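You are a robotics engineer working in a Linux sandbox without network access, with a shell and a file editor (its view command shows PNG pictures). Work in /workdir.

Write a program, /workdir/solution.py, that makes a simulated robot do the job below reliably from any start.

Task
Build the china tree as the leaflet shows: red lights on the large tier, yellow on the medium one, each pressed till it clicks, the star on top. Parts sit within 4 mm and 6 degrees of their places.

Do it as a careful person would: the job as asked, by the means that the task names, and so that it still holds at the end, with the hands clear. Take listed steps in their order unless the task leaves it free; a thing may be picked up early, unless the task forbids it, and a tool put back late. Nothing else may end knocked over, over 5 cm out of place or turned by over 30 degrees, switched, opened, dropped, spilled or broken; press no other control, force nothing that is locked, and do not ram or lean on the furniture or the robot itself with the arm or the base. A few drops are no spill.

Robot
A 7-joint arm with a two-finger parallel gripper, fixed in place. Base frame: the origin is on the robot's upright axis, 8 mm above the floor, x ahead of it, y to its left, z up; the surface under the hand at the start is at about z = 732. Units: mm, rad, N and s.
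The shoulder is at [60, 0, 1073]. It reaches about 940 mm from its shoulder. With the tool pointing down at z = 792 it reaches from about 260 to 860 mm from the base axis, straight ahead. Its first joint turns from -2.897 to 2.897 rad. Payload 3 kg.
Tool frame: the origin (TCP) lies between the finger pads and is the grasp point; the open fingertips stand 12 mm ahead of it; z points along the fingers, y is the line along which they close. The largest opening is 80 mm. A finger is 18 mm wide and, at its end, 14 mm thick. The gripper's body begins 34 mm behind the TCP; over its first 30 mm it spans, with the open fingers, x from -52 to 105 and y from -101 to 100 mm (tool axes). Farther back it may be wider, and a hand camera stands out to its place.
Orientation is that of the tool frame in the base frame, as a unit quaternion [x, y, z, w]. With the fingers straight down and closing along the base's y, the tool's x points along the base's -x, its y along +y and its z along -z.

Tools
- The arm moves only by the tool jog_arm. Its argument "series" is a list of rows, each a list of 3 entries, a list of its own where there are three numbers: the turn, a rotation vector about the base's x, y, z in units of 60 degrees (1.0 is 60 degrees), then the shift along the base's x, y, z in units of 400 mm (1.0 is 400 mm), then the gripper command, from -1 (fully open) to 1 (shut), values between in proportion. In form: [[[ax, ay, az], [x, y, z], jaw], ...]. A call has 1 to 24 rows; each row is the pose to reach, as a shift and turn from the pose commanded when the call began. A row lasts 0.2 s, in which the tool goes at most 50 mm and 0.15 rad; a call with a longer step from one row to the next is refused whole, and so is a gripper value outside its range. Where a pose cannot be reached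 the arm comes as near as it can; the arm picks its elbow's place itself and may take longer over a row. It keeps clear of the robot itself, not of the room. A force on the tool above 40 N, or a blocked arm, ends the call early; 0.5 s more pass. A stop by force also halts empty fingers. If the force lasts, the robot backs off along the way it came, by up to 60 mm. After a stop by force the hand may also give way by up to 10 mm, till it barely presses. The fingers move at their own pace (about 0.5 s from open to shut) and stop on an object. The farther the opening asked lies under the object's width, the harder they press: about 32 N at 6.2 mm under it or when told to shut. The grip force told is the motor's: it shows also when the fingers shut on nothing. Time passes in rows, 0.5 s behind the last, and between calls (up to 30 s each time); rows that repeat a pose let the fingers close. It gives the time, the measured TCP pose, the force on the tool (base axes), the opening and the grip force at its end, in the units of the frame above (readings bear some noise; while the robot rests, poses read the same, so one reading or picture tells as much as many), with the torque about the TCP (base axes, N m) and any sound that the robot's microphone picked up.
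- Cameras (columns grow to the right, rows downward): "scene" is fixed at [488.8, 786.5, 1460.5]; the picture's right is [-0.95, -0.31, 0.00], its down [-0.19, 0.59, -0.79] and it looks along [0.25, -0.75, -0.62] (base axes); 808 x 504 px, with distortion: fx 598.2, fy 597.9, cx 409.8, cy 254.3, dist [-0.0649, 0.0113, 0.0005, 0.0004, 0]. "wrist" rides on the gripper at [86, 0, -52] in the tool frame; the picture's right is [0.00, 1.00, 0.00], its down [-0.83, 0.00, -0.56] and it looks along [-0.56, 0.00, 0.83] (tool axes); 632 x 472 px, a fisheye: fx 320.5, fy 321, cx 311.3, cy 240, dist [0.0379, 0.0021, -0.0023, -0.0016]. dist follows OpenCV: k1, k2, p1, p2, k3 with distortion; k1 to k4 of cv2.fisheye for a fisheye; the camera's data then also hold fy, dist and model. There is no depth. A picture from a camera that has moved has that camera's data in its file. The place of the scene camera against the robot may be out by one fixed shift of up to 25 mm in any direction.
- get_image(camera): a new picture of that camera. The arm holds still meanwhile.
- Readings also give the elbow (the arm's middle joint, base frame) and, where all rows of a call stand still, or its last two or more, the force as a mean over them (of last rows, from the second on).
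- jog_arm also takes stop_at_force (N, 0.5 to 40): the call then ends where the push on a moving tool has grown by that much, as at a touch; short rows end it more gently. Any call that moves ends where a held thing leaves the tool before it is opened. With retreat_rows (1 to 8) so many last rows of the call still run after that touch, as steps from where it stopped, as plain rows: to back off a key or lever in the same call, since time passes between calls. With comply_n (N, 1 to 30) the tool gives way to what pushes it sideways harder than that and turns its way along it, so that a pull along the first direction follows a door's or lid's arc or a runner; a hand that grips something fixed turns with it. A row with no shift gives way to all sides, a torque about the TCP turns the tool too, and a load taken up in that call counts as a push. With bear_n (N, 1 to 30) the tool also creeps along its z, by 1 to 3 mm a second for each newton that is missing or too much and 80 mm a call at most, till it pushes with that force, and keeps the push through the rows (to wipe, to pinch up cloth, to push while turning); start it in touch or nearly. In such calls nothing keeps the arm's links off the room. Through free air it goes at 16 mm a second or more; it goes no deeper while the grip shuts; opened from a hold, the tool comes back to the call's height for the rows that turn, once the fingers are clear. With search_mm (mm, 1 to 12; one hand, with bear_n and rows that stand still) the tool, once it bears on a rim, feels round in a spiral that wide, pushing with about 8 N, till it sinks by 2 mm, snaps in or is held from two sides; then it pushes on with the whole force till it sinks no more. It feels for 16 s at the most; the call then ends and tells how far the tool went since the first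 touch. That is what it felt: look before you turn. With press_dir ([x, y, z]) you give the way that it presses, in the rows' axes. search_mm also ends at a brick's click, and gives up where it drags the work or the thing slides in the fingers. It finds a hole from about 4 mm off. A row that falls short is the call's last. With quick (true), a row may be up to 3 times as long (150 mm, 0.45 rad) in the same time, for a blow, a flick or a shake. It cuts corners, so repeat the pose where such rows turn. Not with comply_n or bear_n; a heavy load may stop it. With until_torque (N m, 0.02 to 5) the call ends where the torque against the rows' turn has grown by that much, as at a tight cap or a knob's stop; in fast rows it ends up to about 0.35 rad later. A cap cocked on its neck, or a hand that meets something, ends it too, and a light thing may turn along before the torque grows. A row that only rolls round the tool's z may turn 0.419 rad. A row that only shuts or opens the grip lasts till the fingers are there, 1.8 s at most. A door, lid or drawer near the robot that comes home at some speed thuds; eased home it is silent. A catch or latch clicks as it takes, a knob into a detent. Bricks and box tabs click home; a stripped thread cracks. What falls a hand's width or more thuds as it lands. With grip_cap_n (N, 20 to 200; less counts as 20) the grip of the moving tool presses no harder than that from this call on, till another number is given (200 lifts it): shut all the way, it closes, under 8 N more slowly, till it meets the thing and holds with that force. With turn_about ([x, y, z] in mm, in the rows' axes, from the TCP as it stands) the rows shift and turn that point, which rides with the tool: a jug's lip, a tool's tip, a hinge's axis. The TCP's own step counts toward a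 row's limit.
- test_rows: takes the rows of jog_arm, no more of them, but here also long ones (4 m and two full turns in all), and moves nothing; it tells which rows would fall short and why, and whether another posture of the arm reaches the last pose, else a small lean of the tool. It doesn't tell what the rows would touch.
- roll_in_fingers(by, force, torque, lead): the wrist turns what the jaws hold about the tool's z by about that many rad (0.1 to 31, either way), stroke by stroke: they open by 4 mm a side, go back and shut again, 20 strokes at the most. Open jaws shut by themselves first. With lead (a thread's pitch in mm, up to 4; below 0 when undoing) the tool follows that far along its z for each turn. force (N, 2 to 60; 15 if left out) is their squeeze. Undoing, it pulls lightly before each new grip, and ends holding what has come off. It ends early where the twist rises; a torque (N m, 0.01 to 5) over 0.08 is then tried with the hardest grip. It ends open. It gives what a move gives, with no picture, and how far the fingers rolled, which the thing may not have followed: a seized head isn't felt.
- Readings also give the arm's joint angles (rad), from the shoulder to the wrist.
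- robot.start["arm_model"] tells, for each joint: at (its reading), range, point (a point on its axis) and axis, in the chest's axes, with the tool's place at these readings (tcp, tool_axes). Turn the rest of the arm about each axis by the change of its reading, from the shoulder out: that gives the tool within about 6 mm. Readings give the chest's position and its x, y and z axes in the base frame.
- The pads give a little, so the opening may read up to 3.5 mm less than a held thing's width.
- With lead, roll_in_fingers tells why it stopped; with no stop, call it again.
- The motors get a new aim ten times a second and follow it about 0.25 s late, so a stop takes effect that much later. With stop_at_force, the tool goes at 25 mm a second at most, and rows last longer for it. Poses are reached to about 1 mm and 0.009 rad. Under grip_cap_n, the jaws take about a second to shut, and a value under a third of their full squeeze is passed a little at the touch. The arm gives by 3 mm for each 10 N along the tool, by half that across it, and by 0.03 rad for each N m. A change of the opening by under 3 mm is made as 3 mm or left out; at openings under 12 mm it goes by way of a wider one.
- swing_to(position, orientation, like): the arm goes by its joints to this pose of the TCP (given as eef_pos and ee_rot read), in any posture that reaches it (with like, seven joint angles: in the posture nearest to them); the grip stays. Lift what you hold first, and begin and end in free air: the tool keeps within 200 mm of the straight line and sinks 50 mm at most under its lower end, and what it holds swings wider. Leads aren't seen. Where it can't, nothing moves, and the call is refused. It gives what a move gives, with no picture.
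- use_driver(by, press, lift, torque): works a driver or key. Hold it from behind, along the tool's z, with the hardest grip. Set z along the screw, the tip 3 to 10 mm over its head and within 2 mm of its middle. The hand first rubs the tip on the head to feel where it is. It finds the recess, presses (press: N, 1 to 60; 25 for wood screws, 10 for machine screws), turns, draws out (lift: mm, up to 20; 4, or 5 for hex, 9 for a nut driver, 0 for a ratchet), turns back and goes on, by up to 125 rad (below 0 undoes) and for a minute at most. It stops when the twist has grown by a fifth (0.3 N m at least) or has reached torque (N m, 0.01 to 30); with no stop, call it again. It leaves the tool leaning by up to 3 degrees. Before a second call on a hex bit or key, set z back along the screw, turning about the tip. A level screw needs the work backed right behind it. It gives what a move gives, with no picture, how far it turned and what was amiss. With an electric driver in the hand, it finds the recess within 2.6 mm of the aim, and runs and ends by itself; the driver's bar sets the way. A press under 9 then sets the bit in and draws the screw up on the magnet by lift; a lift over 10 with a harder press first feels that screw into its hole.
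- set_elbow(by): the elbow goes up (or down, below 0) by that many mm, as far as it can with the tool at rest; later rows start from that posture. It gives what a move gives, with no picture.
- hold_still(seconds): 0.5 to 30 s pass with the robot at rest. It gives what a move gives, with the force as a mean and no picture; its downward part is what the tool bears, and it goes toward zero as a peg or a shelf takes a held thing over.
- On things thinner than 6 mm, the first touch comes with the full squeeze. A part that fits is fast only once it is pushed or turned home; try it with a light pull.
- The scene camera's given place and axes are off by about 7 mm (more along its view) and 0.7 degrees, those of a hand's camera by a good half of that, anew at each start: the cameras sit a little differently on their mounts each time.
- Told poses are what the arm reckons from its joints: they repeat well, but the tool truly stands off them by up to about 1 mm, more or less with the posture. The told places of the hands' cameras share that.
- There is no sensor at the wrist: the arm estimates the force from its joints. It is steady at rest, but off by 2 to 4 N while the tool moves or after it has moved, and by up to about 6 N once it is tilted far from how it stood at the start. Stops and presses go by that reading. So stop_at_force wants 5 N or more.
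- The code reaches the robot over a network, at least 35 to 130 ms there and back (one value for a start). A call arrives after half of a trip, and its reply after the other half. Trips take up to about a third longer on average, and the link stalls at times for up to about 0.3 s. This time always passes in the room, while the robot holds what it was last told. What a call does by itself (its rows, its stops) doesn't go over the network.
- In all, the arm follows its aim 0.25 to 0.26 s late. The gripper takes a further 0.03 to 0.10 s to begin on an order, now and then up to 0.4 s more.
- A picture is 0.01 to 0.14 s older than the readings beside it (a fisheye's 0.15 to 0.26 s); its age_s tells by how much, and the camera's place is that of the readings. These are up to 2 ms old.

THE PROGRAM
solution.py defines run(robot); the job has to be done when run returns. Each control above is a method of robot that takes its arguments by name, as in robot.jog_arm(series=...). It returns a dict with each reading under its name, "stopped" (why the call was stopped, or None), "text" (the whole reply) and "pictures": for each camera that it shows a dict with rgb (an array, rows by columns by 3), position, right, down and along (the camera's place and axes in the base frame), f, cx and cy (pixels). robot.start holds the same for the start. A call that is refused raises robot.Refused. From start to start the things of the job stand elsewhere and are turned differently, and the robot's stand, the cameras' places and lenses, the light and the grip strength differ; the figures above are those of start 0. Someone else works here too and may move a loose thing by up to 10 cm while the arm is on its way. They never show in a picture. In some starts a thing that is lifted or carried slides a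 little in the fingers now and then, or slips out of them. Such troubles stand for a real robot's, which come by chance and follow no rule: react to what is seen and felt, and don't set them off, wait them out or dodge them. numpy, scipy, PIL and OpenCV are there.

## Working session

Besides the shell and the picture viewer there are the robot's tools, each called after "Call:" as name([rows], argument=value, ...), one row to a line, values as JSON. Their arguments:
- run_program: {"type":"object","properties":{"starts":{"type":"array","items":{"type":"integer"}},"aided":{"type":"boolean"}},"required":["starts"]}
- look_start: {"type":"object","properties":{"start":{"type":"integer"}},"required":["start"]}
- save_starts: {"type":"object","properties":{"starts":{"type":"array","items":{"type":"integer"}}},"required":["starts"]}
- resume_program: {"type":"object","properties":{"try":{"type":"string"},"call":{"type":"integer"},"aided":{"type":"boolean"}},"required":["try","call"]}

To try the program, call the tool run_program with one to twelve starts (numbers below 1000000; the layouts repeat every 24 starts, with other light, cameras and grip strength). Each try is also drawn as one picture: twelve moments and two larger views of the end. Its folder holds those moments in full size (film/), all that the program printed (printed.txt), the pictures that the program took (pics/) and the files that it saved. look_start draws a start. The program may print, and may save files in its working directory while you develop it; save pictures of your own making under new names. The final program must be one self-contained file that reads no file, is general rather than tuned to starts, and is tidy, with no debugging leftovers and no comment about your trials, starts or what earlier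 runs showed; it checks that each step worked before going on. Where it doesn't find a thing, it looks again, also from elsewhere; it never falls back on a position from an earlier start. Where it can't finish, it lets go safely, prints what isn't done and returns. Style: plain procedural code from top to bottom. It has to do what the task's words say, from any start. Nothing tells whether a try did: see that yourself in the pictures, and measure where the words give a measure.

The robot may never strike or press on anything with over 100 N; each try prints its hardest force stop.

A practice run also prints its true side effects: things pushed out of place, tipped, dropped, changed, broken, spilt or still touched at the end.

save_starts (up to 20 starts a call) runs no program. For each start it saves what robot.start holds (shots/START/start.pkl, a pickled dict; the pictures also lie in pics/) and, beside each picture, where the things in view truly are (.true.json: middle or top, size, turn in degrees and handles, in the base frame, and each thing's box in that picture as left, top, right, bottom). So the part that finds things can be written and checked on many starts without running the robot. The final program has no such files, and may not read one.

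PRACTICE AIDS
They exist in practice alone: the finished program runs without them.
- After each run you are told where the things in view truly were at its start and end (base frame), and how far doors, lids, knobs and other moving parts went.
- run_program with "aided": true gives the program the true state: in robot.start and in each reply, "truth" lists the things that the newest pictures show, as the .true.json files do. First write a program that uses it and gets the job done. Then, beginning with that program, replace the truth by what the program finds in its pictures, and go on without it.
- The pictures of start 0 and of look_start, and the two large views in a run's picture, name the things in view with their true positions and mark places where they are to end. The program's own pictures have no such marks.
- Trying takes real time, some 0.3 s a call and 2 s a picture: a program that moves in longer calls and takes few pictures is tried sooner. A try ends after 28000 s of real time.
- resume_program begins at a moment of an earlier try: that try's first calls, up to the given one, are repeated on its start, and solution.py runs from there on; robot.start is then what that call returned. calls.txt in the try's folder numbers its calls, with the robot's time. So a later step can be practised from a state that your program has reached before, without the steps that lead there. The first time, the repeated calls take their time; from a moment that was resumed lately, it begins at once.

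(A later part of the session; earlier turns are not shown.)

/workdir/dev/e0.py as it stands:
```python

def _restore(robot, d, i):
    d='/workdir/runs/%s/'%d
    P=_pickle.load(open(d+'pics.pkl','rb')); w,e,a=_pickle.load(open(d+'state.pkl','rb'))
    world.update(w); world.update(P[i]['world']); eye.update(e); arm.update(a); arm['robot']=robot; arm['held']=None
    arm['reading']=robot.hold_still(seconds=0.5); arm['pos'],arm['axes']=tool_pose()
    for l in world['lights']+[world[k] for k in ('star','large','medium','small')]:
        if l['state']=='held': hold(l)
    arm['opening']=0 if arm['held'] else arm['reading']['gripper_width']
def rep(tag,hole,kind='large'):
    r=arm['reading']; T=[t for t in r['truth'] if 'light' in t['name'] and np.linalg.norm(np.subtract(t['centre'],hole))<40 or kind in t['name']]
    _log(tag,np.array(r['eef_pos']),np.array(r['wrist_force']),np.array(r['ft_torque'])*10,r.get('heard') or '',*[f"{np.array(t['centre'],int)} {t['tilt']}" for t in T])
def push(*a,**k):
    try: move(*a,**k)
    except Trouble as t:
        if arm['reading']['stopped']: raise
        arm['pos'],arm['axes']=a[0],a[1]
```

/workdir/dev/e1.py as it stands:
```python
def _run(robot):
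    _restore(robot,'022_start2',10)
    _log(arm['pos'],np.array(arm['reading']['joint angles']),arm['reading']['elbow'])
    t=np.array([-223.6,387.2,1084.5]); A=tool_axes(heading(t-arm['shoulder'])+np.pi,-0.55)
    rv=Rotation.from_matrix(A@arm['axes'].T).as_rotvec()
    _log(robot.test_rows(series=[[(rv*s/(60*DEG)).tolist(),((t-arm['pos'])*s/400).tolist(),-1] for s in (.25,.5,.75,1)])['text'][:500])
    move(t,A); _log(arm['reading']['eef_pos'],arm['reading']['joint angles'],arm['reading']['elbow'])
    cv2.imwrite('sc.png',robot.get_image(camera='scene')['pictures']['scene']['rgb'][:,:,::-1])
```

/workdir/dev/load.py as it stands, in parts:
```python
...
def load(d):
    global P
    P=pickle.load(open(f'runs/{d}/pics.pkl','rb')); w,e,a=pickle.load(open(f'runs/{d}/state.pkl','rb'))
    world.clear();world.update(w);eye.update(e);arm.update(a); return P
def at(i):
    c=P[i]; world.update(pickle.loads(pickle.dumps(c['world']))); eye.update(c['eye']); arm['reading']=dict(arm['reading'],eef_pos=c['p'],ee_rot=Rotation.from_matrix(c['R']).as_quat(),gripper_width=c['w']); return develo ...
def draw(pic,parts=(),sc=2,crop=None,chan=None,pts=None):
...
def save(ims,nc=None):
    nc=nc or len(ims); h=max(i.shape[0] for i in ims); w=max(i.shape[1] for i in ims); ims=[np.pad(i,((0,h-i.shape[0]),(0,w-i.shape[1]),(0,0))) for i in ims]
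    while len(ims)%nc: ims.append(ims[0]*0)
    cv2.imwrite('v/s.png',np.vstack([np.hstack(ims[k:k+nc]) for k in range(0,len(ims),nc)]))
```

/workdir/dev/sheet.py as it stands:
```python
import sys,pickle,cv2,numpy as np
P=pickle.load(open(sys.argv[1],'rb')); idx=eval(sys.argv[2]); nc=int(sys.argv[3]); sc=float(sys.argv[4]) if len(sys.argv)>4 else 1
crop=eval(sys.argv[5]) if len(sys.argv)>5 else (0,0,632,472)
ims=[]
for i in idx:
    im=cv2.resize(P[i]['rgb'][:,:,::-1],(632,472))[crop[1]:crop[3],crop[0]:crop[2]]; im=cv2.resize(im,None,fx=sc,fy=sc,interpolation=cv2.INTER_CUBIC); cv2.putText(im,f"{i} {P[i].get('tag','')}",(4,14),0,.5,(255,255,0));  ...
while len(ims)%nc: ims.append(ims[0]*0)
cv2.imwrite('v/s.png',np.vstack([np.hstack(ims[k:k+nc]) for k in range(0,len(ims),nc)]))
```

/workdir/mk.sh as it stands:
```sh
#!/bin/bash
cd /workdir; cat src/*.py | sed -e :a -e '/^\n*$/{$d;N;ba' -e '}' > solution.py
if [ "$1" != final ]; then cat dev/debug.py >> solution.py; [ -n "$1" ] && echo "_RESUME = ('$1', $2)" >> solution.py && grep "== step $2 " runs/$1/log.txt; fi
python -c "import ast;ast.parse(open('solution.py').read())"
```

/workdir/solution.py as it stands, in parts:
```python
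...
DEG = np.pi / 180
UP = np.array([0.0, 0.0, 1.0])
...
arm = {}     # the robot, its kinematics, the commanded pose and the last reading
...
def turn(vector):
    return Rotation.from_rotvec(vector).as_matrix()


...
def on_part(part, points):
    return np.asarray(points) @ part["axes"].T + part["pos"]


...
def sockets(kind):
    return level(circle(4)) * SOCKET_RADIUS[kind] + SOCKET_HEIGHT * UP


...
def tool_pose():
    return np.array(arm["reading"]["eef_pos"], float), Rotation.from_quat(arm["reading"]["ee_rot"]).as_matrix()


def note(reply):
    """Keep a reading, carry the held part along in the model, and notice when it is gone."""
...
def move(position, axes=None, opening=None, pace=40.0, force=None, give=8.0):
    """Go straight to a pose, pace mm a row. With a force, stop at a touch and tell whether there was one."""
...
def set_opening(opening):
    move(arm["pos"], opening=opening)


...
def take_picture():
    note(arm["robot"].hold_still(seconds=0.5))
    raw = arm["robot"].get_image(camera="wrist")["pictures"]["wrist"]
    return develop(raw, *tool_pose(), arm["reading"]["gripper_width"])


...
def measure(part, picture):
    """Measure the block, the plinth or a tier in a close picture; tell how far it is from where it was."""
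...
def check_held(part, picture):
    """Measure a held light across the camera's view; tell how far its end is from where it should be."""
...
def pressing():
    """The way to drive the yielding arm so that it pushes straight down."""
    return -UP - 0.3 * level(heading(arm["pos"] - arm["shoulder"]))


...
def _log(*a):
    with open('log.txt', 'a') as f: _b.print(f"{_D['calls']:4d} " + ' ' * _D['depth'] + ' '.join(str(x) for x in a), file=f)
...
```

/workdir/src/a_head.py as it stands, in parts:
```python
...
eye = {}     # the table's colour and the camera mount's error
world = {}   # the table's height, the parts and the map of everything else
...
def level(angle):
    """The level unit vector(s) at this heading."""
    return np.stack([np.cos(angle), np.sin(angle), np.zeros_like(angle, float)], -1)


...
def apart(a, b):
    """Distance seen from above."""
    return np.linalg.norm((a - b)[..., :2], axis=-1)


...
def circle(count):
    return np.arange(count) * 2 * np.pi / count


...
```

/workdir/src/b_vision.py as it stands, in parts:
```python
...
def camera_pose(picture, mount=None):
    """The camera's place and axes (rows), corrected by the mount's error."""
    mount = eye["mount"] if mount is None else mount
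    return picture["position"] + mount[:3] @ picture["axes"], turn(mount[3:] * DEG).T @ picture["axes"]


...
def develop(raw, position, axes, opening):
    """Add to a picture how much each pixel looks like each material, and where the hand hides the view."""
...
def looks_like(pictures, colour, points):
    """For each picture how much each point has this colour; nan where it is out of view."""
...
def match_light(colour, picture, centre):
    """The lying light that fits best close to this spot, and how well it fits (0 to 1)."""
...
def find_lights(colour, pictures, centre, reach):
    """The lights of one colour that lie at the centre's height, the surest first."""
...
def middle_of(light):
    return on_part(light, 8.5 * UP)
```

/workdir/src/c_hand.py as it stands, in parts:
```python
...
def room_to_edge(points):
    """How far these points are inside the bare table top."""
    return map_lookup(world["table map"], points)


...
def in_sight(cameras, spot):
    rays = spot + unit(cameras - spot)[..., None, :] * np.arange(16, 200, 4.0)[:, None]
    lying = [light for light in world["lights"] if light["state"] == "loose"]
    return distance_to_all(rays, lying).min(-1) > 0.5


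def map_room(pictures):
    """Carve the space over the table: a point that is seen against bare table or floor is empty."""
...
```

View /workdir/v/s.png

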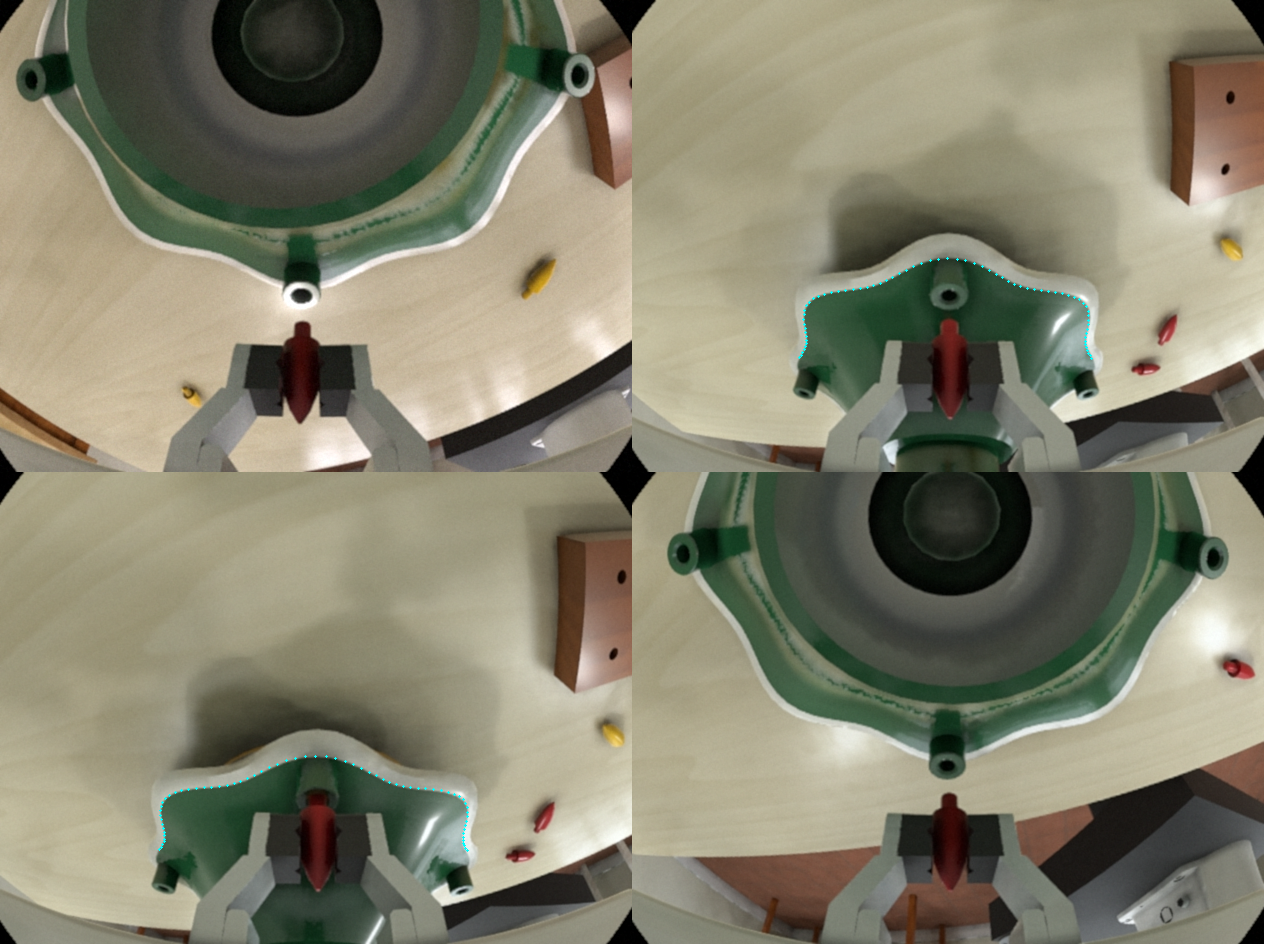

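```bash
cd /workdir && sed -i 's/_log(robot.test_rows/_log(robot.r.test_rows/' dev/e1.py; ./mk.sh; cat dev/e0.py dev/e1.py >> solution.py
```

```text
(no output)
```

Call:
resume_program(try="022_start2", call=41)

```text
start 2: the program ran to its end; ended at 65 s after 3 calls; force stops 0; side effects: none; picture: runs/024_start2/film.png
truly, at the start (base frame, mm): china tree plinth middle [244.0, 488.0, 778.0], turned 122.0 degrees; large tree tier middle [150.0, 767.0, 773.0], turned -132.0 degrees; medium tree tier middle [625.0, 656.0, 771.0], turned 137.0 degrees; small tree tier middle [762.0, 350.0, 776.0], turned -72.0 degrees; tree star middle [557.0, 295.0, 775.0], turned -48.0 degrees; red tree light middle [263.0, 284.0, 741.0], turned -73.0 degrees; red tree light middle [313.0, 314.0, 741.0], turned 28.0 degrees; red tree light middle [605.0, 506.0, 741.0], turned 117.0 degrees; red tree light middle [402.0, 538.0, 741.0], turned -47.0 degrees; yellow tree light middle [457.0, 551.0, 741.0], turned 55.0 degrees; yellow tree light middle [614.0, 374.0, 741.0], turned -31.0 degrees; yellow tree light middle [397.0, 328.0, 741.0], turned 89.0 degrees; yellow tree light middle [467.0, 279.0, 741.0], turned -66.0 degrees
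truly, at the end (base frame, mm): china tree plinth middle [244.0, 488.0, 778.0], turned 122.0 degrees; large tree tier middle [150.0, 767.0, 773.0], turned -132.0 degrees; medium tree tier middle [625.0, 656.0, 771.0], turned 137.0 degrees; small tree tier middle [762.0, 350.0, 776.0], turned -72.0 degrees; tree star middle [557.0, 295.0, 775.0], turned -48.0 degrees; red tree light middle [263.0, 284.0, 741.0], turned -73.0 degrees; red tree light middle [313.0, 314.0, 741.0], turned 28.0 degrees; red tree light middle [605.0, 506.0, 741.0], turned 117.0 degrees; red tree light middle [402.0, 538.0, 741.0], turned -47.0 degrees; yellow tree light middle [457.0, 551.0, 741.0], turned 55.0 degrees; yellow tree light middle [614.0, 374.0, 741.0], turned -31.0 degrees; yellow tree light middle [397.0, 328.0, 741.0], turned 89.0 degrees; yellow tree light middle [467.0, 279.0, 741.0], turned -66.0 degrees
Traceback (most recent call last):
  File "solution.py", line 1505, in run
    try: _run(_Robot(robot))
         ~~~~^^^^^^^^^^^^^^^
  File "solution.py", line 1534, in _run
    move(t,A); _log(arm['reading']['eef_pos'],arm['reading']['joint angles'],arm['reading']['elbow'])
    ~~~~^^^^^
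  File "solution.py", line 634, in move
    raise Trouble(f"the hand was held up ({reply['stopped']})")
<run_path>.Trouble: the hand was held up (None)
```

```bash
cd /workdir && cat runs/024*/log.txt
```

```text
   1 [-193.   529.5 1094.4] [ 1.9 -0.1  0.2  2.3  0.   0.4 -3.2] [34.0, 43.1, 1395.9]
   1 would fall short: row 3, 4 (row 3: the arm would meet the robot's body; short by 23.0 mm and 0.035 rad; another posture of the arm reaches the last pose)
   2 Traceback (most recent call last):
  File "solution.py", line 1505, in run
    try: _run(_Robot(robot))
         ~~~~^^^^^^^^^^^^^^^
  File "solution.py", line 1534, in _run
    move(t,A); _log(arm['reading']['eef_pos'],arm['reading']['joint angles'],arm['reading']['elbow'])
    ~~~~^^^^^
  File "solution.py", line 634, in move
    raise Trouble(f"the hand was held up ({reply['stopped']})")
<run_path>.Trouble: the hand was held up (None)

   2 end 1.566824197769165 0.289576713 [-2.8 -3.  -1.6  0.1  0.1 -0.5]
```

View /workdir/runs/024_start2/sc.png

```text
The path /workdir/runs/024_start2/sc.png does not exist. Please provide a valid path.
```

```bash
cd /workdir && python - <<'E'
import cv2
im=cv2.imread('runs/024_start2/film.png'); print(im.shape); h=im.shape[0]
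cv2.imwrite('v/s.png',cv2.resize(im,None,fx=.7,fy=.7,interpolation=cv2.INTER_AREA))
import pickle,json,numpy as np,glob
for s in range(24):
    S=pickle.load(open(f'shots/{s}/start.pkl','rb')); T=json.load(open(glob.glob(f'shots/{s}/pics/*scene.true.json')[0])); T=T if isinstance(T,list) else list(T.values())[0]
    a=[np.degrees(np.arctan2(t['centre'][1],t['centre'][0]-60)) for t in T if 'tree' in t['name'] and 'leaf' not in t['name']]
    print(s,int(min(a)),int(max(a)),end=' | ')
E
```

```text
(1000, 1280, 3)Traceback (most recent call last):
  File "<stdin>", line 7, in <module>
TypeError: 'float' object is not iterable
```

View /workdir/v/s.png

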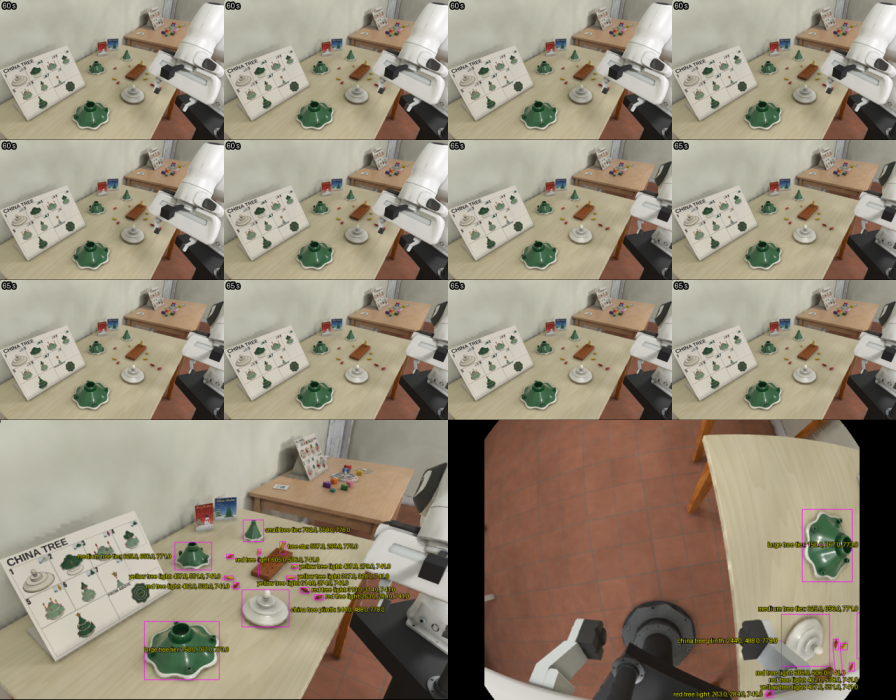

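```bash
cd /workdir && grep -E 'find_l' runs/022_start2/log.txt | head -8 | sed 's/  */ /g'; ./lg 022_start2 60 232 'feel_down\|grasp\|find_loose\|peck\|measure block\|christ\|large\|^ *$' | cut -c1-150 | head -70; cat > /tmp/a.py <<'E'
exec(open('dev/load.py').read())
load('022_start2'); at(10); pics=[develop(c,c['p'],c['R'],c['w']) for c in P[:6]]
for l in world['lights']: print(l['kind'],middle_of(l))
save([draw(pics[0],sc=1.5),draw(pics[3],sc=1.5)])
E
python /tmp/a.py
```

```text
 18 find_large_parts <6> -> [] 
 36 find_large_parts <6> -> [] 
 36 find_loose_lights <6> -> ['red'] 
 59 find_large_parts <6> -> [] 
 59 find_loose_lights <6> -> [] 
 250 find_large_parts <6> -> [] 
 250 find_loose_lights <6> -> ['red'] 
 273 find_large_parts <6> -> [] 
 62 refind red@[395.6 545.3 740.7]/-48.0/90.0 -> True q1.00 true[ 0.7 -0.9 0.3] y-47.0 t90
 63 ~~ moved jog_arm red tr [402.0, 538.0, 741.0] [ 50. -32. 0.] 91.0 90 tcp [400.9, 540.1, 782.0] 23.8
 72 refind red@[447.4 512.3 740.7]/-48.0/90.0 -> False q1.00 true[-0. -0.9 0.3] y44.0 t90
 75 refind red@[446.9 511.1 740.7]/-44.0/90.0 -> True q1.00 true[-0. -0.2 0.3] y44.0 t90
 79 lay_down red@[446.9 511.1 741. ]/-44.0/90.0
 85 ~~ moved jog_arm red tr [659.0, 168.0, 741.0] [-3. -1. 0.] 0.0 90 tcp [657.7, 169.9, 747.5] 23.0
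 86 == step 3 the plinth
 86 place_plinth 
 91 measure plinth@[243.8 487.1 734.5]/0.0/0.0 -> 3.83 q1.00 true[0.2 0.9 0. ] y122.0 t0
 94 measure plinth@[243.6 486.9 734.5]/0.0/0.0 -> 0.29 q1.00 true[0.4 1.1 0. ] y122.0 t0
 111 == step 5 red light 1
 111 stand_up red@[608.3 496.8 740.7]/116.0/90.0
 111 move_aside red@[608.3 496.8 740.7]/116.0/90.0
 114 refind red@[608.3 497.6 740.7]/116.0/90.0 -> True q0.91 true[0.5 0.8 0.3] y117.0 t90
 118 lay_down red@[608.3 497.6 741.1]/116.0/90.0
 124 ~~ moved jog_arm red tr [709.0, 194.0, 741.0] [ 4. 2. -1.] 15.0 90 tcp [709.7, 192.6, 748.1] 23.0
 125 ~~ moved jog_arm red tr [713.0, 196.0, 740.0] [-3. -1. 1.] 0.0 90 tcp [708.9, 191.9, 767.8] 23.0
 130 refind red@[714.1 186.6 740.7]/120.0/90.0 -> True q0.91 true[0.1 1. 0.3] y30.0 t90
 139 check_held red@[430.1 406.3 837.3]/-178.3/0.3 -> 0.15 q0.46 true[-0.1 0.7 0.2] y14.0 t0
 142 ~~ moved jog_arm red tr [431.0, 407.0, 766.0] [ 0. -1. -3.] 0.0 0 tcp [440.6, 407.7, 769.9] 20.0
 143 take_from_block red@[430.9 406.6 754.6]/0.0/0.0 15.50 0 12.40
 156 check_held red@[325.1 524. 816.3]/-2.8/0.4 -> 0.35 q0.74 true[-0.1 -0. 0.2] y11.0 t0
 161 ~~ moved jog_arm red tr [325.0, 523.0, 808.0] [0. 0. 3.] 0.0 0 tcp [324.4, 523.1, 815.8] 19.2
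 170 * None [300.5, 512.0, 839.0] [4.2, 0.7, 22.2] 38.9 lar807/0 red808/1
 171 * snap [302.9, 512.7, 835.1] [1.9, -1.6, 25.1] 39.4 lar808/0 red801/0
 171 ~~ moved jog_arm red tr [325.0, 523.0, 808.0] [ 0. 0. -7.] 0.0 0 tcp [302.9, 512.7, 835.1] 39.4
 173 == step 6 red light 2
 173 stand_up red@[305.3 308.5 740.7]/28.0/90.0
 173 move_aside red@[305.3 308.5 740.7]/28.0/90.0
 179 refind red@[304.5 309.2 740.7]/28.0/90.0 -> True q0.89 true[1. 0.8 0.3] y28.0 t90
 183 lay_down red@[304.5 309.2 740.9]/28.0/90.0
 189 ~~ moved jog_arm red tr [433.0, 168.0, 741.0] [ 2. -4. 0.] -49.0 90 tcp [432.7, 168.3, 747.9] 47.8
 195 refind red@[427.7 159.2 740.7]/32.0/90.0 -> False q0.89 true[0.1 0.3 0.3] y-59.0 t90
 198 refind red@[427.7 159.2 740.7]/32.0/90.0 -> True q0.89 true[0.1 0.3 0.3] y-59.0 t90
 207 check_held red@[430. 405.2 836.2]/-178.2/0.5 -> 0.31 q0.51 true[0. 0.9 0.3] y46.0 t1
 210 ~~ moved jog_arm red tr [431.0, 408.0, 765.0] [ 0. -1. -2.] 0.0 0 tcp [439.8, 408.3, 769.9] 19.7
 211 take_from_block red@[430.7 406.7 754.4]/0.0/0.0 15.50 0 12.40
 231 survey 
red [312.79 312.45 740.7 ]
red [401.29 538.2  740.7 ]
red [604.54 505.2  740.7 ]
yellow [457.54 550.2  740.7 ]
yellow [466.54 277.95 740.7 ]
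yellow [397.54 327.45 740.7 ]
yellow [615.04 373.2  740.7 ]
```

```bash
cd /workdir && cat > /tmp/a.py <<'E'
exec(open('dev/load.py').read())
load('022_start2'); 
for i in (30,31): print([(t['centre'],t['tilt']) for t in P[i]['truth'] if 'red' in t['name'] and t['centre'][2]>780])
im=draw(at(31),sc=2,crop=(150,120,480,400))
at(10); pics=[develop(c,c['p'],c['R'],c['w']) for c in P[:6]]; map_room(pics)
s=np.array([263,284,741.]); print(room_to_edge(s), looks_like(pics,'red',s+3*level(circle(6))).mean(1),[in_sight(camera_pose(p)[0],s) for p in pics],[np.isnan(looks_like([p],'red',s+20*level(circle(8))).sum()) for p in pics], [round(float(match_light('red',p,s)[1]),2) for p in pics],[int(apart(p['position'],s)) for p in pics])
save([im,draw(pics[0],sc=1.2,pts=s[None])])
E
python /tmp/a.py
```

```text
[([325.0, 523.0, 808.0], 0)]
[([325.0, 523.0, 811.0], 0)]
56.568542494923804 [ 1.  1. nan nan nan nan] [np.True_, np.True_, np.True_, np.True_, np.True_, np.True_] [np.False_, np.True_, np.True_, np.True_, np.True_, np.True_] [0.95, 0.93, 0.0, 0.0, 0.0, 0.0] [202, 263, 439, 420, 489, 338]
```

View /workdir/v/s.png

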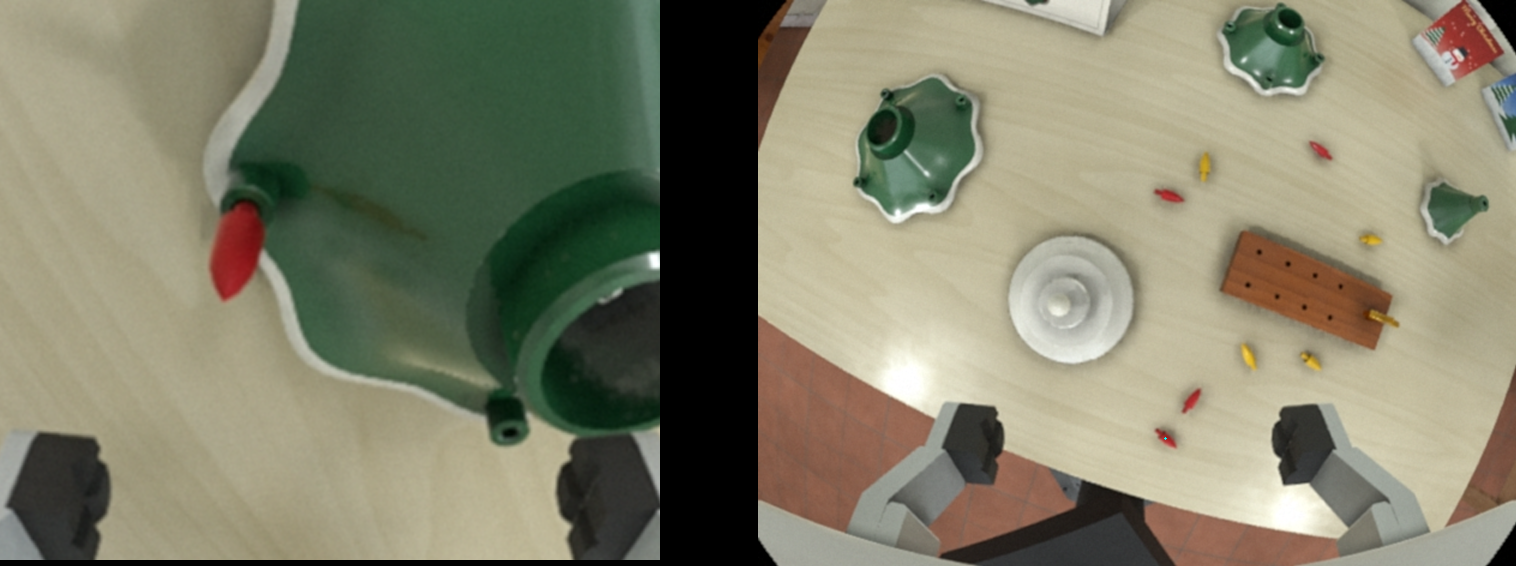

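```bash
cd /workdir && cat > dev/e1.py <<'E'
def _run(robot):
    _restore(robot,'022_start2',29); tier=world['large']; light=arm['held']
    pic=take_picture(); measure(tier,pic); check_held(light,pic)
    holes=on_part(tier,sockets('large')); hole=holes[np.argmin(apart(holes,light['pos']))]
    mouth=tool_pose()[0]+hole-light['pos']+10*UP; _log('mouth',mouth)
    for off,d in (((0,0),5.5),((0,1),5.5),((0,-1),5.5),((1,0),5.5),((-1,0),5.5),((0,3),5.5),((0,0),3),((0,0),7),((0,0),9)):
        m=mouth+[*off,0]; move(m+3*UP,pace=10); move(m+d*pressing(),pace=2); rep(f'in {off} {d}',hole); z=arm['reading']['eef_pos'][2]
        arm['held']=None; set_opening(19); rep('   open',hole)
        t=min([t for t in arm['reading']['truth'] if 'red' in t['name']],key=lambda t:np.linalg.norm(t['centre']-hole))
        move(np.array([*m[:2],t['centre'][2]+7])); set_opening(0); move(m+8*UP,pace=3); rep('   up',hole)
E
./mk.sh; cat dev/e0.py dev/e1.py >> solution.py
```

```text
(no output)
```

Call:
resume_program(try="022_start2", call=156, aided=true)

```text
start 2: the program ran to its end; ended at 231 s after 13 calls; force stops 2, the hardest at 73 N; side effects: ct large is still touched; picture: runs/025_start2/film.png
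truly, at the start (base frame, mm): china tree plinth middle [244.0, 488.0, 778.0], turned 122.0 degrees; large tree tier middle [150.0, 767.0, 773.0], turned -132.0 degrees; medium tree tier middle [625.0, 656.0, 771.0], turned 137.0 degrees; small tree tier middle [762.0, 350.0, 776.0], turned -72.0 degrees; tree star middle [557.0, 295.0, 775.0], turned -48.0 degrees; red tree light middle [263.0, 284.0, 741.0], turned -73.0 degrees; red tree light middle [313.0, 314.0, 741.0], turned 28.0 degrees; red tree light middle [605.0, 506.0, 741.0], turned 117.0 degrees; red tree light middle [402.0, 538.0, 741.0], turned -47.0 degrees; yellow tree light middle [457.0, 551.0, 741.0], turned 55.0 degrees; yellow tree light middle [614.0, 374.0, 741.0], turned -31.0 degrees; yellow tree light middle [397.0, 328.0, 741.0], turned 89.0 degrees; yellow tree light middle [467.0, 279.0, 741.0], turned -66.0 degrees
truly, at the end (base frame, mm): china tree plinth middle [244.0, 488.0, 778.0], turned 122.0 degrees; large tree tier middle [248.0, 489.0, 813.0], turned -110.0 degrees; medium tree tier middle [625.0, 656.0, 771.0], turned 137.0 degrees; red tree light middle [263.0, 284.0, 741.0], turned -73.0 degrees; red tree light middle [313.0, 314.0, 741.0], turned 28.0 degrees; red tree light middle [439.0, 750.0, 741.0], turned -119.0 degrees; red tree light middle [656.0, 167.0, 741.0], turned 31.0 degrees; yellow tree light middle [457.0, 551.0, 741.0], turned 55.0 degrees; yellow tree light middle [397.0, 328.0, 741.0], turned 89.0 degrees; yellow tree light middle [467.0, 279.0, 741.0], turned -66.0 degrees; drilled teak block middle [502.0, 357.0, 744.0], turned -48.0 degrees
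ecent call last):
  File "solution.py", line 1505, in run
    try: _run(_Robot(robot))
         ~~~~^^^^^^^^^^^^^^^
  File "solution.py", line 1537, in _run
    move(np.array([*m[:2],t['centre'][2]+7])); set_opening(0); move(m+8*UP,pace=3); rep('   up',hole)
    ~~~~^^^^^^^^^^^^^^^^^^^^^^^^^^^^^^^^^^^^^
  File "solution.py", line 634, in move
    raise Trouble(f"the hand was held up ({reply['stopped']})")
<run_path>.Trouble: the hand was held up (stopped in row 1: the force on the tool passed its limit at 73 N (the readings are from after the stop); the commanded pose is now the measured one)
```

```bash
cd /workdir && ./lg 025_start2 0 999 '~~' | sed -E 's/(\] \[[^]]*\]) \[[^]]*\]/\1/'
```

```text
 3 measure large@[244.2 487.3 768.5]/24.4/0.0 -> 0.43 q1.00 true[-0.2 0.7 -0.5] y-111.0 t0
 3 check_held red@[324.9 524. 816.5]/-2.8/0.4 -> 0.09 q0.80 true[ 0.1 -0. -0. ] y39.0 t0
 3 mouth [325.5 524.2 818.3]
 5 in (0, 0) 5.5 [325.6 523.5 815.7] [0.8 1.7 5.8] [244 488 808] 0 [326 524 808] 0
 6 open [325.5 523.4 816.2] [0.9 1.4 1.5] [244 488 807] 0 [326 523 811] 1
 9 up [325.6 524.3 826.6] [ 2.2 -0.9 0.5] [244 488 807] 0 [326 524 819] 3
 11 in (0, 1) 5.5 [325.4 524.6 815.5] [2. 1.9 7.1] [244 488 807] 0 [326 525 808] 3
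 12 open [325.3 524.5 815.6] [ 0.6 -1.1 1.6] [244 488 807] 0
 13 * None stopped in row 1: the force on [327.6, 526.6, 788.7] [-1.8, -2.1, 6.4] 19.2
 13 Traceback (most recent call last):
 File "solution.py", line 1505, in run
 try: _run(_Robot(robot))
 File "solution.py", line 1537, in _run
 move(np.array([*m[:2],t['centre'][2]+7])); set_opening(0); move(m+8*UP,pace=3); rep(' up',hole)
 File "solution.py", line 634, in move
 raise Trouble(f"the hand was held up ({reply['stopped']})")
<run_path>.Trouble: the hand was held up (stopped in row 1: the force on the tool passed its limit at 73 N (the readings are from after the stop); the commanded pose is now the measured one)

 13 end 12.516545295715332 0.453164431 [-2.8 -3. -1.6 0.1 0.1 -0.5]
```

```bash
cd /workdir && cat > dev/e1.py <<'E'
def _run(robot):
    _restore(robot,'022_start2',29); tier=world['large']; light=arm['held']
    pic=take_picture(); measure(tier,pic); check_held(light,pic)
    holes=on_part(tier,sockets('large')); hole=holes[np.argmin(apart(holes,light['pos']))]
    mouth=tool_pose()[0]+hole-light['pos']+10*UP; _log('mouth',mouth); t=arm['axes'][:,1]
    for off,d in ((0,5),(0,8),(4.5,5)):
        m=mouth+off*t; move(m+4*UP,pace=10); s=''
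        for h in [*range(-1,d+1),*range(d-1,-4,-1)]:
            move(m+h*(pressing() if h>0 else -UP)); r=arm['reading']; T=[q for q in r['truth'] if 'large' in q['name']][0]
            s+=f"{h}:{m[2]-r['eef_pos'][2]:.1f}/{r['wrist_force'][2]:.1f}/{T['tilt']}{r.get('heard') or ''} "
            if h==d: take_picture()
        _log(off,s); rep('',hole)
        if arm['clicks']: break
E
./mk.sh; cat dev/e0.py dev/e1.py >> solution.py
```

```text
(no output)
```

Call:
resume_program(try="022_start2", call=156, aided=true)

```text
start 2: the program ran to its end; ended at 233 s after 21 calls; force stops 0; side effects: ct red2 is still touched; picture: runs/026_start2/film.png
truly, at the start (base frame, mm): china tree plinth middle [244.0, 488.0, 778.0], turned 122.0 degrees; large tree tier middle [150.0, 767.0, 773.0], turned -132.0 degrees; medium tree tier middle [625.0, 656.0, 771.0], turned 137.0 degrees; small tree tier middle [762.0, 350.0, 776.0], turned -72.0 degrees; tree star middle [557.0, 295.0, 775.0], turned -48.0 degrees; red tree light middle [263.0, 284.0, 741.0], turned -73.0 degrees; red tree light middle [313.0, 314.0, 741.0], turned 28.0 degrees; red tree light middle [605.0, 506.0, 741.0], turned 117.0 degrees; red tree light middle [402.0, 538.0, 741.0], turned -47.0 degrees; yellow tree light middle [457.0, 551.0, 741.0], turned 55.0 degrees; yellow tree light middle [614.0, 374.0, 741.0], turned -31.0 degrees; yellow tree light middle [397.0, 328.0, 741.0], turned 89.0 degrees; yellow tree light middle [467.0, 279.0, 741.0], turned -66.0 degrees
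truly, at the end (base frame, mm): china tree plinth middle [244.0, 488.0, 778.0], turned 122.0 degrees; large tree tier middle [244.0, 488.0, 807.0], turned -111.0 degrees; medium tree tier middle [625.0, 656.0, 771.0], turned 137.0 degrees; red tree light middle [263.0, 284.0, 741.0], turned -73.0 degrees; red tree light middle [313.0, 314.0, 741.0], turned 28.0 degrees; red tree light middle [326.0, 524.0, 815.0], turned 39.0 degrees; red tree light middle [656.0, 167.0, 741.0], turned 31.0 degrees; yellow tree light middle [457.0, 551.0, 741.0], turned 55.0 degrees; yellow tree light middle [397.0, 328.0, 741.0], turned 89.0 degrees; yellow tree light middle [467.0, 279.0, 741.0], turned -66.0 degrees; drilled teak block middle [502.0, 357.0, 744.0], turned -48.0 degrees
```

```bash
cd /workdir && grep -v -e '~~' -e pic runs/026_start2/log.txt | sed 's/  */ /g'
```

```text
 3 measure large@[244.1 487.4 768.4]/24.4/0.1 -> 0.42 q1.00 true[-0.1 0.7 -0.4] y-111.0 t0
 3 check_held red@[324.9 524.1 816.5]/-2.8/0.4 -> 0.11 q0.80 true[ 0.1 -0.1 -0. ] y39.0 t0
 3 mouth [325.5 524.1 818.2]
 21 0 -1:-1.3/2.6/0 0:-0.3/2.0/0 1:0.4/2.8/0 2:0.9/3.4/0 3:2.3/3.2/0 4:2.3/4.4/0 5:2.8/4.3/0 4:2.8/3.9/0 3:2.4/3.3/0 2:1.8/3.1/0 1:0.7/3.8/0 0:-0.7/1.1/0 -1:-1.4/-0.5/0 -2:-2.5/-3.3/0 -3:-3.5/0.2/0 
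 21 [325.6 524.3 821.7] [ 0.1 -1.2 0.2] [-0.3 -0.8 -0.3] [244 488 807] 0 [326 524 815] 1
 21 end 18.710075616836548 0.442484679 [-2.8 -3. -1.6 0.1 0.1 -0.5]
```

```bash
cd /workdir && sed -i "s/((0,5),(0,8),(4.5,5))/((4.5,6),(0,9))/; s/    for off,d in/    arm['clicks']=0\n    for off,d in/" dev/e1.py; ./mk.sh; cat dev/e0.py dev/e1.py >> solution.py
```

```text
(no output)
```

Call:
resume_program(try="022_start2", call=156, aided=true)

```text
start 2: the program ran to its end; ended at 255 s after 49 calls; force stops 0; side effects: ct red2 is still touched; picture: runs/027_start2/film.png
truly, at the start (base frame, mm): china tree plinth middle [244.0, 488.0, 778.0], turned 122.0 degrees; large tree tier middle [150.0, 767.0, 773.0], turned -132.0 degrees; medium tree tier middle [625.0, 656.0, 771.0], turned 137.0 degrees; small tree tier middle [762.0, 350.0, 776.0], turned -72.0 degrees; tree star middle [557.0, 295.0, 775.0], turned -48.0 degrees; red tree light middle [263.0, 284.0, 741.0], turned -73.0 degrees; red tree light middle [313.0, 314.0, 741.0], turned 28.0 degrees; red tree light middle [605.0, 506.0, 741.0], turned 117.0 degrees; red tree light middle [402.0, 538.0, 741.0], turned -47.0 degrees; yellow tree light middle [457.0, 551.0, 741.0], turned 55.0 degrees; yellow tree light middle [614.0, 374.0, 741.0], turned -31.0 degrees; yellow tree light middle [397.0, 328.0, 741.0], turned 89.0 degrees; yellow tree light middle [467.0, 279.0, 741.0], turned -66.0 degrees
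truly, at the end (base frame, mm): china tree plinth middle [244.0, 488.0, 778.0], turned 122.0 degrees; large tree tier middle [244.0, 488.0, 807.0], turned -111.0 degrees; medium tree tier middle [625.0, 656.0, 771.0], turned 137.0 degrees; red tree light middle [263.0, 284.0, 741.0], turned -73.0 degrees; red tree light middle [313.0, 314.0, 741.0], turned 28.0 degrees; red tree light middle [326.0, 524.0, 815.0], turned 39.0 degrees; red tree light middle [656.0, 167.0, 741.0], turned 31.0 degrees; yellow tree light middle [457.0, 551.0, 741.0], turned 55.0 degrees; yellow tree light middle [397.0, 328.0, 741.0], turned 89.0 degrees; yellow tree light middle [467.0, 279.0, 741.0], turned -66.0 degrees; drilled teak block middle [502.0, 357.0, 744.0], turned -48.0 degrees
```

```bash
cd /workdir && grep -v -e '~~' -e pic runs/027_start2/log.txt | sed 's/  */ /g' | tail -n +4; python dev/sheet.py runs/027_start2/pics.pkl "[0,1,2]" 3 4 "(260,270,370,400)"
```

```text
 23 4.5 -1:-1.1/3.0/0 0:-0.4/4.3/0 1:-0.5/3.8/0 2:-0.5/5.2/0 3:-0.1/7.1/0 4:0.9/8.7/2 5:1.4/8.6/3 6:1.7/9.2/3 5:1.8/8.9/3 4:1.1/7.5/2 3:1.1/6.7/2 2:0.0/5.1/1 1:-0.4/4.1/0 0:-0.4/-1.0/0 -1:-1.3/-0.3/0 -2:-2.5/0.5/0 -3:-3.4/-0.9/0 
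 23 [327. 520.8 821.6] [-0.5 1. -0.9] [-2. -1.6 -1.2] [244 488 807] 0 [328 521 815] 0
 49 0 -1:-1.1/1.1/0 0:-0.2/-0.1/0 1:0.2/1.3/0 2:1.1/3.5/0 3:1.6/5.4/0 4:2.7/6.6/0 5:2.9/6.9/0 6:3.9/7.5/0 7:4.4/6.7/0 8:4.7/7.5/0 9:5.4/7.9/1 8:5.6/7.5/1 7:5.1/5.3/0 6:4.9/4.5/0 5:4.9/1.5/0 4:3.8/0.3/0 3:3.4/1.0/0 2:2.2/-0.2/0 1:0.9/-0.5/1 0:0.5/-2.8/1 -1:-1.5/2.1/0 -2:-2.5/0.8/0 -3:-3.6/1.8/0 
 49 [325.4 524.3 821.8] [ 0.1 -0.9 1.8] [-0.9 -2. -3. ] [244 488 807] 0 [326 524 815] 2
 49 end 40.51699709892273 0.499316286 [-2.8 -3. -1.6 0.1 0.1 -0.5]
```

View /workdir/v/s.png

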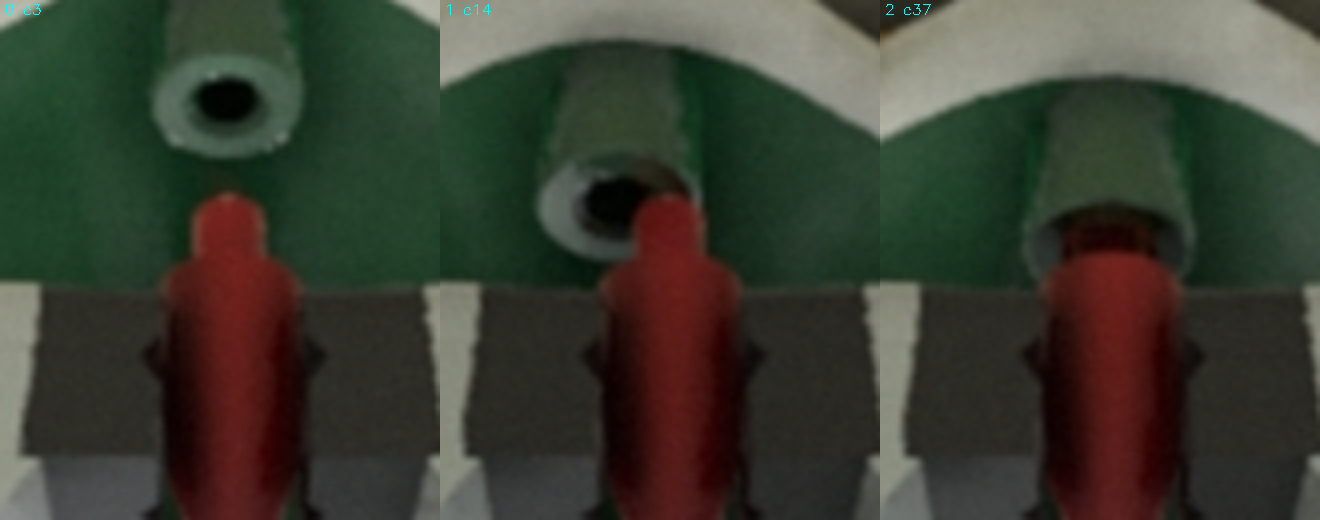

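```bash
cd /workdir && cat > dev/e1.py <<'E'
def _run(robot):
    _restore(robot,'022_start2',29); tier=world['large']; light=arm['held']
    pic=take_picture(); measure(tier,pic); check_held(light,pic)
    holes=on_part(tier,sockets('large')); hole=holes[np.argmin(apart(holes,light['pos']))]
    mouth=tool_pose()[0]+hole-light['pos']+10*UP; A=arm['axes']; x,y=A[:,0],A[:,1]; arm['held']=None
    def st():
        r=arm['reading']; t=min([t for t in r['truth'] if 'red' in t['name']],key=lambda t:np.linalg.norm(t['centre']-hole)); d=t['centre']-hole-18.5*UP
        assert np.linalg.norm(d)<15,d
        return f"{mouth[2]-r['eef_pos'][2]:.1f}/{r['wrist_force'][2]:.0f}N {d.round()} t{t['tilt']} | "
    for ox,oy,d,tx in ((0,0,0.5,0),(0,0,-1,0),(0,0,0.5,3),(1,0,0.5,0),(0,1,0.5,0),(0,0,2,0),(0,0,0.5,-6),(0,-1.6,0.5,0)):
        R=turn(y*tx*DEG); m=mouth+ox*x+oy*y+(R@UP-UP)*25.5; move(m+4*UP,R@A,pace=10); s=st()
        move(m+d*pressing(),pace=1.5); s+=st(); set_opening(24); s+=st(); note(robot.hold_still(seconds=2)); s+=st(); _log((ox,oy,d,tx),s)
        if (d,tx)==(-1,0):
            p=arm['pos']
            for n in (6.5,7.5,8.5): move(p+n*y,pace=2); s=st(); move(p,pace=2); _log('nudge',n,s+st())
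        move(mouth,A); set_opening(0); move(mouth+6*UP,pace=3)
E
./mk.sh; cat dev/e0.py dev/e1.py >> solution.py
```

```text
(no output)
```

Call:
resume_program(try="022_start2", call=156, aided=true)

```text
start 2: the program ran to its end; ended at 222 s after 6 calls; force stops 0; side effects: none; picture: runs/028_start2/film.png
truly, at the start (base frame, mm): china tree plinth middle [244.0, 488.0, 778.0], turned 122.0 degrees; large tree tier middle [150.0, 767.0, 773.0], turned -132.0 degrees; medium tree tier middle [625.0, 656.0, 771.0], turned 137.0 degrees; small tree tier middle [762.0, 350.0, 776.0], turned -72.0 degrees; tree star middle [557.0, 295.0, 775.0], turned -48.0 degrees; red tree light middle [263.0, 284.0, 741.0], turned -73.0 degrees; red tree light middle [313.0, 314.0, 741.0], turned 28.0 degrees; red tree light middle [605.0, 506.0, 741.0], turned 117.0 degrees; red tree light middle [402.0, 538.0, 741.0], turned -47.0 degrees; yellow tree light middle [457.0, 551.0, 741.0], turned 55.0 degrees; yellow tree light middle [614.0, 374.0, 741.0], turned -31.0 degrees; yellow tree light middle [397.0, 328.0, 741.0], turned 89.0 degrees; yellow tree light middle [467.0, 279.0, 741.0], turned -66.0 degrees
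truly, at the end (base frame, mm): china tree plinth middle [244.0, 488.0, 778.0], turned 122.0 degrees; large tree tier middle [244.0, 488.0, 807.0], turned -111.0 degrees; medium tree tier middle [625.0, 656.0, 771.0], turned 137.0 degrees; red tree light middle [263.0, 284.0, 741.0], turned -73.0 degrees; red tree light middle [313.0, 314.0, 741.0], turned 28.0 degrees; red tree light middle [337.0, 527.0, 741.0], turned -63.0 degrees; red tree light middle [656.0, 167.0, 741.0], turned 31.0 degrees; yellow tree light middle [457.0, 551.0, 741.0], turned 55.0 degrees; yellow tree light middle [397.0, 328.0, 741.0], turned 89.0 degrees; yellow tree light middle [467.0, 279.0, 741.0], turned -66.0 degrees; drilled teak block middle [502.0, 357.0, 744.0], turned -48.0 degrees
Traceback (most recent call last):
  File "solution.py", line 1505, in run
    try: _run(_Robot(robot))
         ~~~~^^^^^^^^^^^^^^^
  File "solution.py", line 1539, in _run
    move(m+d*pressing(),pace=1.5); s+=st(); set_opening(24); s+=st(); note(robot.hold_still(seconds=2)); s+=st(); _log((ox,oy,d,tx),s)
                                                                ~~^^
  File "solution.py", line 1535, in st
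    assert np.linalg.norm(d)<15,d
           ^^^^^^^^^^^^^^^^^^^^
AssertionError: [  9.6   2.7 -70. ]
```

```bash
cd /workdir && grep -v -e '~~' -e pic runs/028_start2/log.txt | sed 's/  */ /g' | tail -n +3
```

```text
 6 * thud [325.7, 523.9, 818.5] [-0.1, 1.5, 1.9] 24.0
 6 Traceback (most recent call last):
 File "solution.py", line 1505, in run
 try: _run(_Robot(robot))
 File "solution.py", line 1539, in _run
 move(m+d*pressing(),pace=1.5); s+=st(); set_opening(24); s+=st(); note(robot.hold_still(seconds=2)); s+=st(); _log((ox,oy,d,tx),s)
 File "solution.py", line 1535, in st
 assert np.linalg.norm(d)<15,d
 ^^^^^^^^^^^^^^^^^^^^
AssertionError: [ 9.6 2.7 -70. ]

 6 end 5.356854438781738 0.395593584 [-2.8 -3. -1.6 0.1 0.1 -0.5]
```

```bash
cd /workdir && cat > /tmp/a.py <<'E'
exec(open('dev/load.py').read())
load('022_start2'); 
at(10); m=eye['mount']; eye['mount']=m*0; pics=[develop(c,c['p'],c['R'],c['w']) for c in P[:6]]; eye['mount']=m; map_room(pics)
s=np.array([263,284,741.]); print(room_to_edge(s), looks_like(pics,'red',s+3*level(circle(6))).mean(1),[np.isnan(looks_like([p],'red',s+20*level(circle(8))).sum()) for p in pics])
print([middle_of(l) for l in find_lights('red',pics,world['centre']+6.2*UP,750)])
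E
python /tmp/a.py
```

```text
10.0 [ 1. nan nan nan nan nan] [np.True_, np.True_, np.True_, np.True_, np.True_, np.True_]
[array([312.79, 312.45, 740.7 ]), array([401.29, 538.2 , 740.7 ]), array([604.54, 505.2 , 740.7 ])]
```

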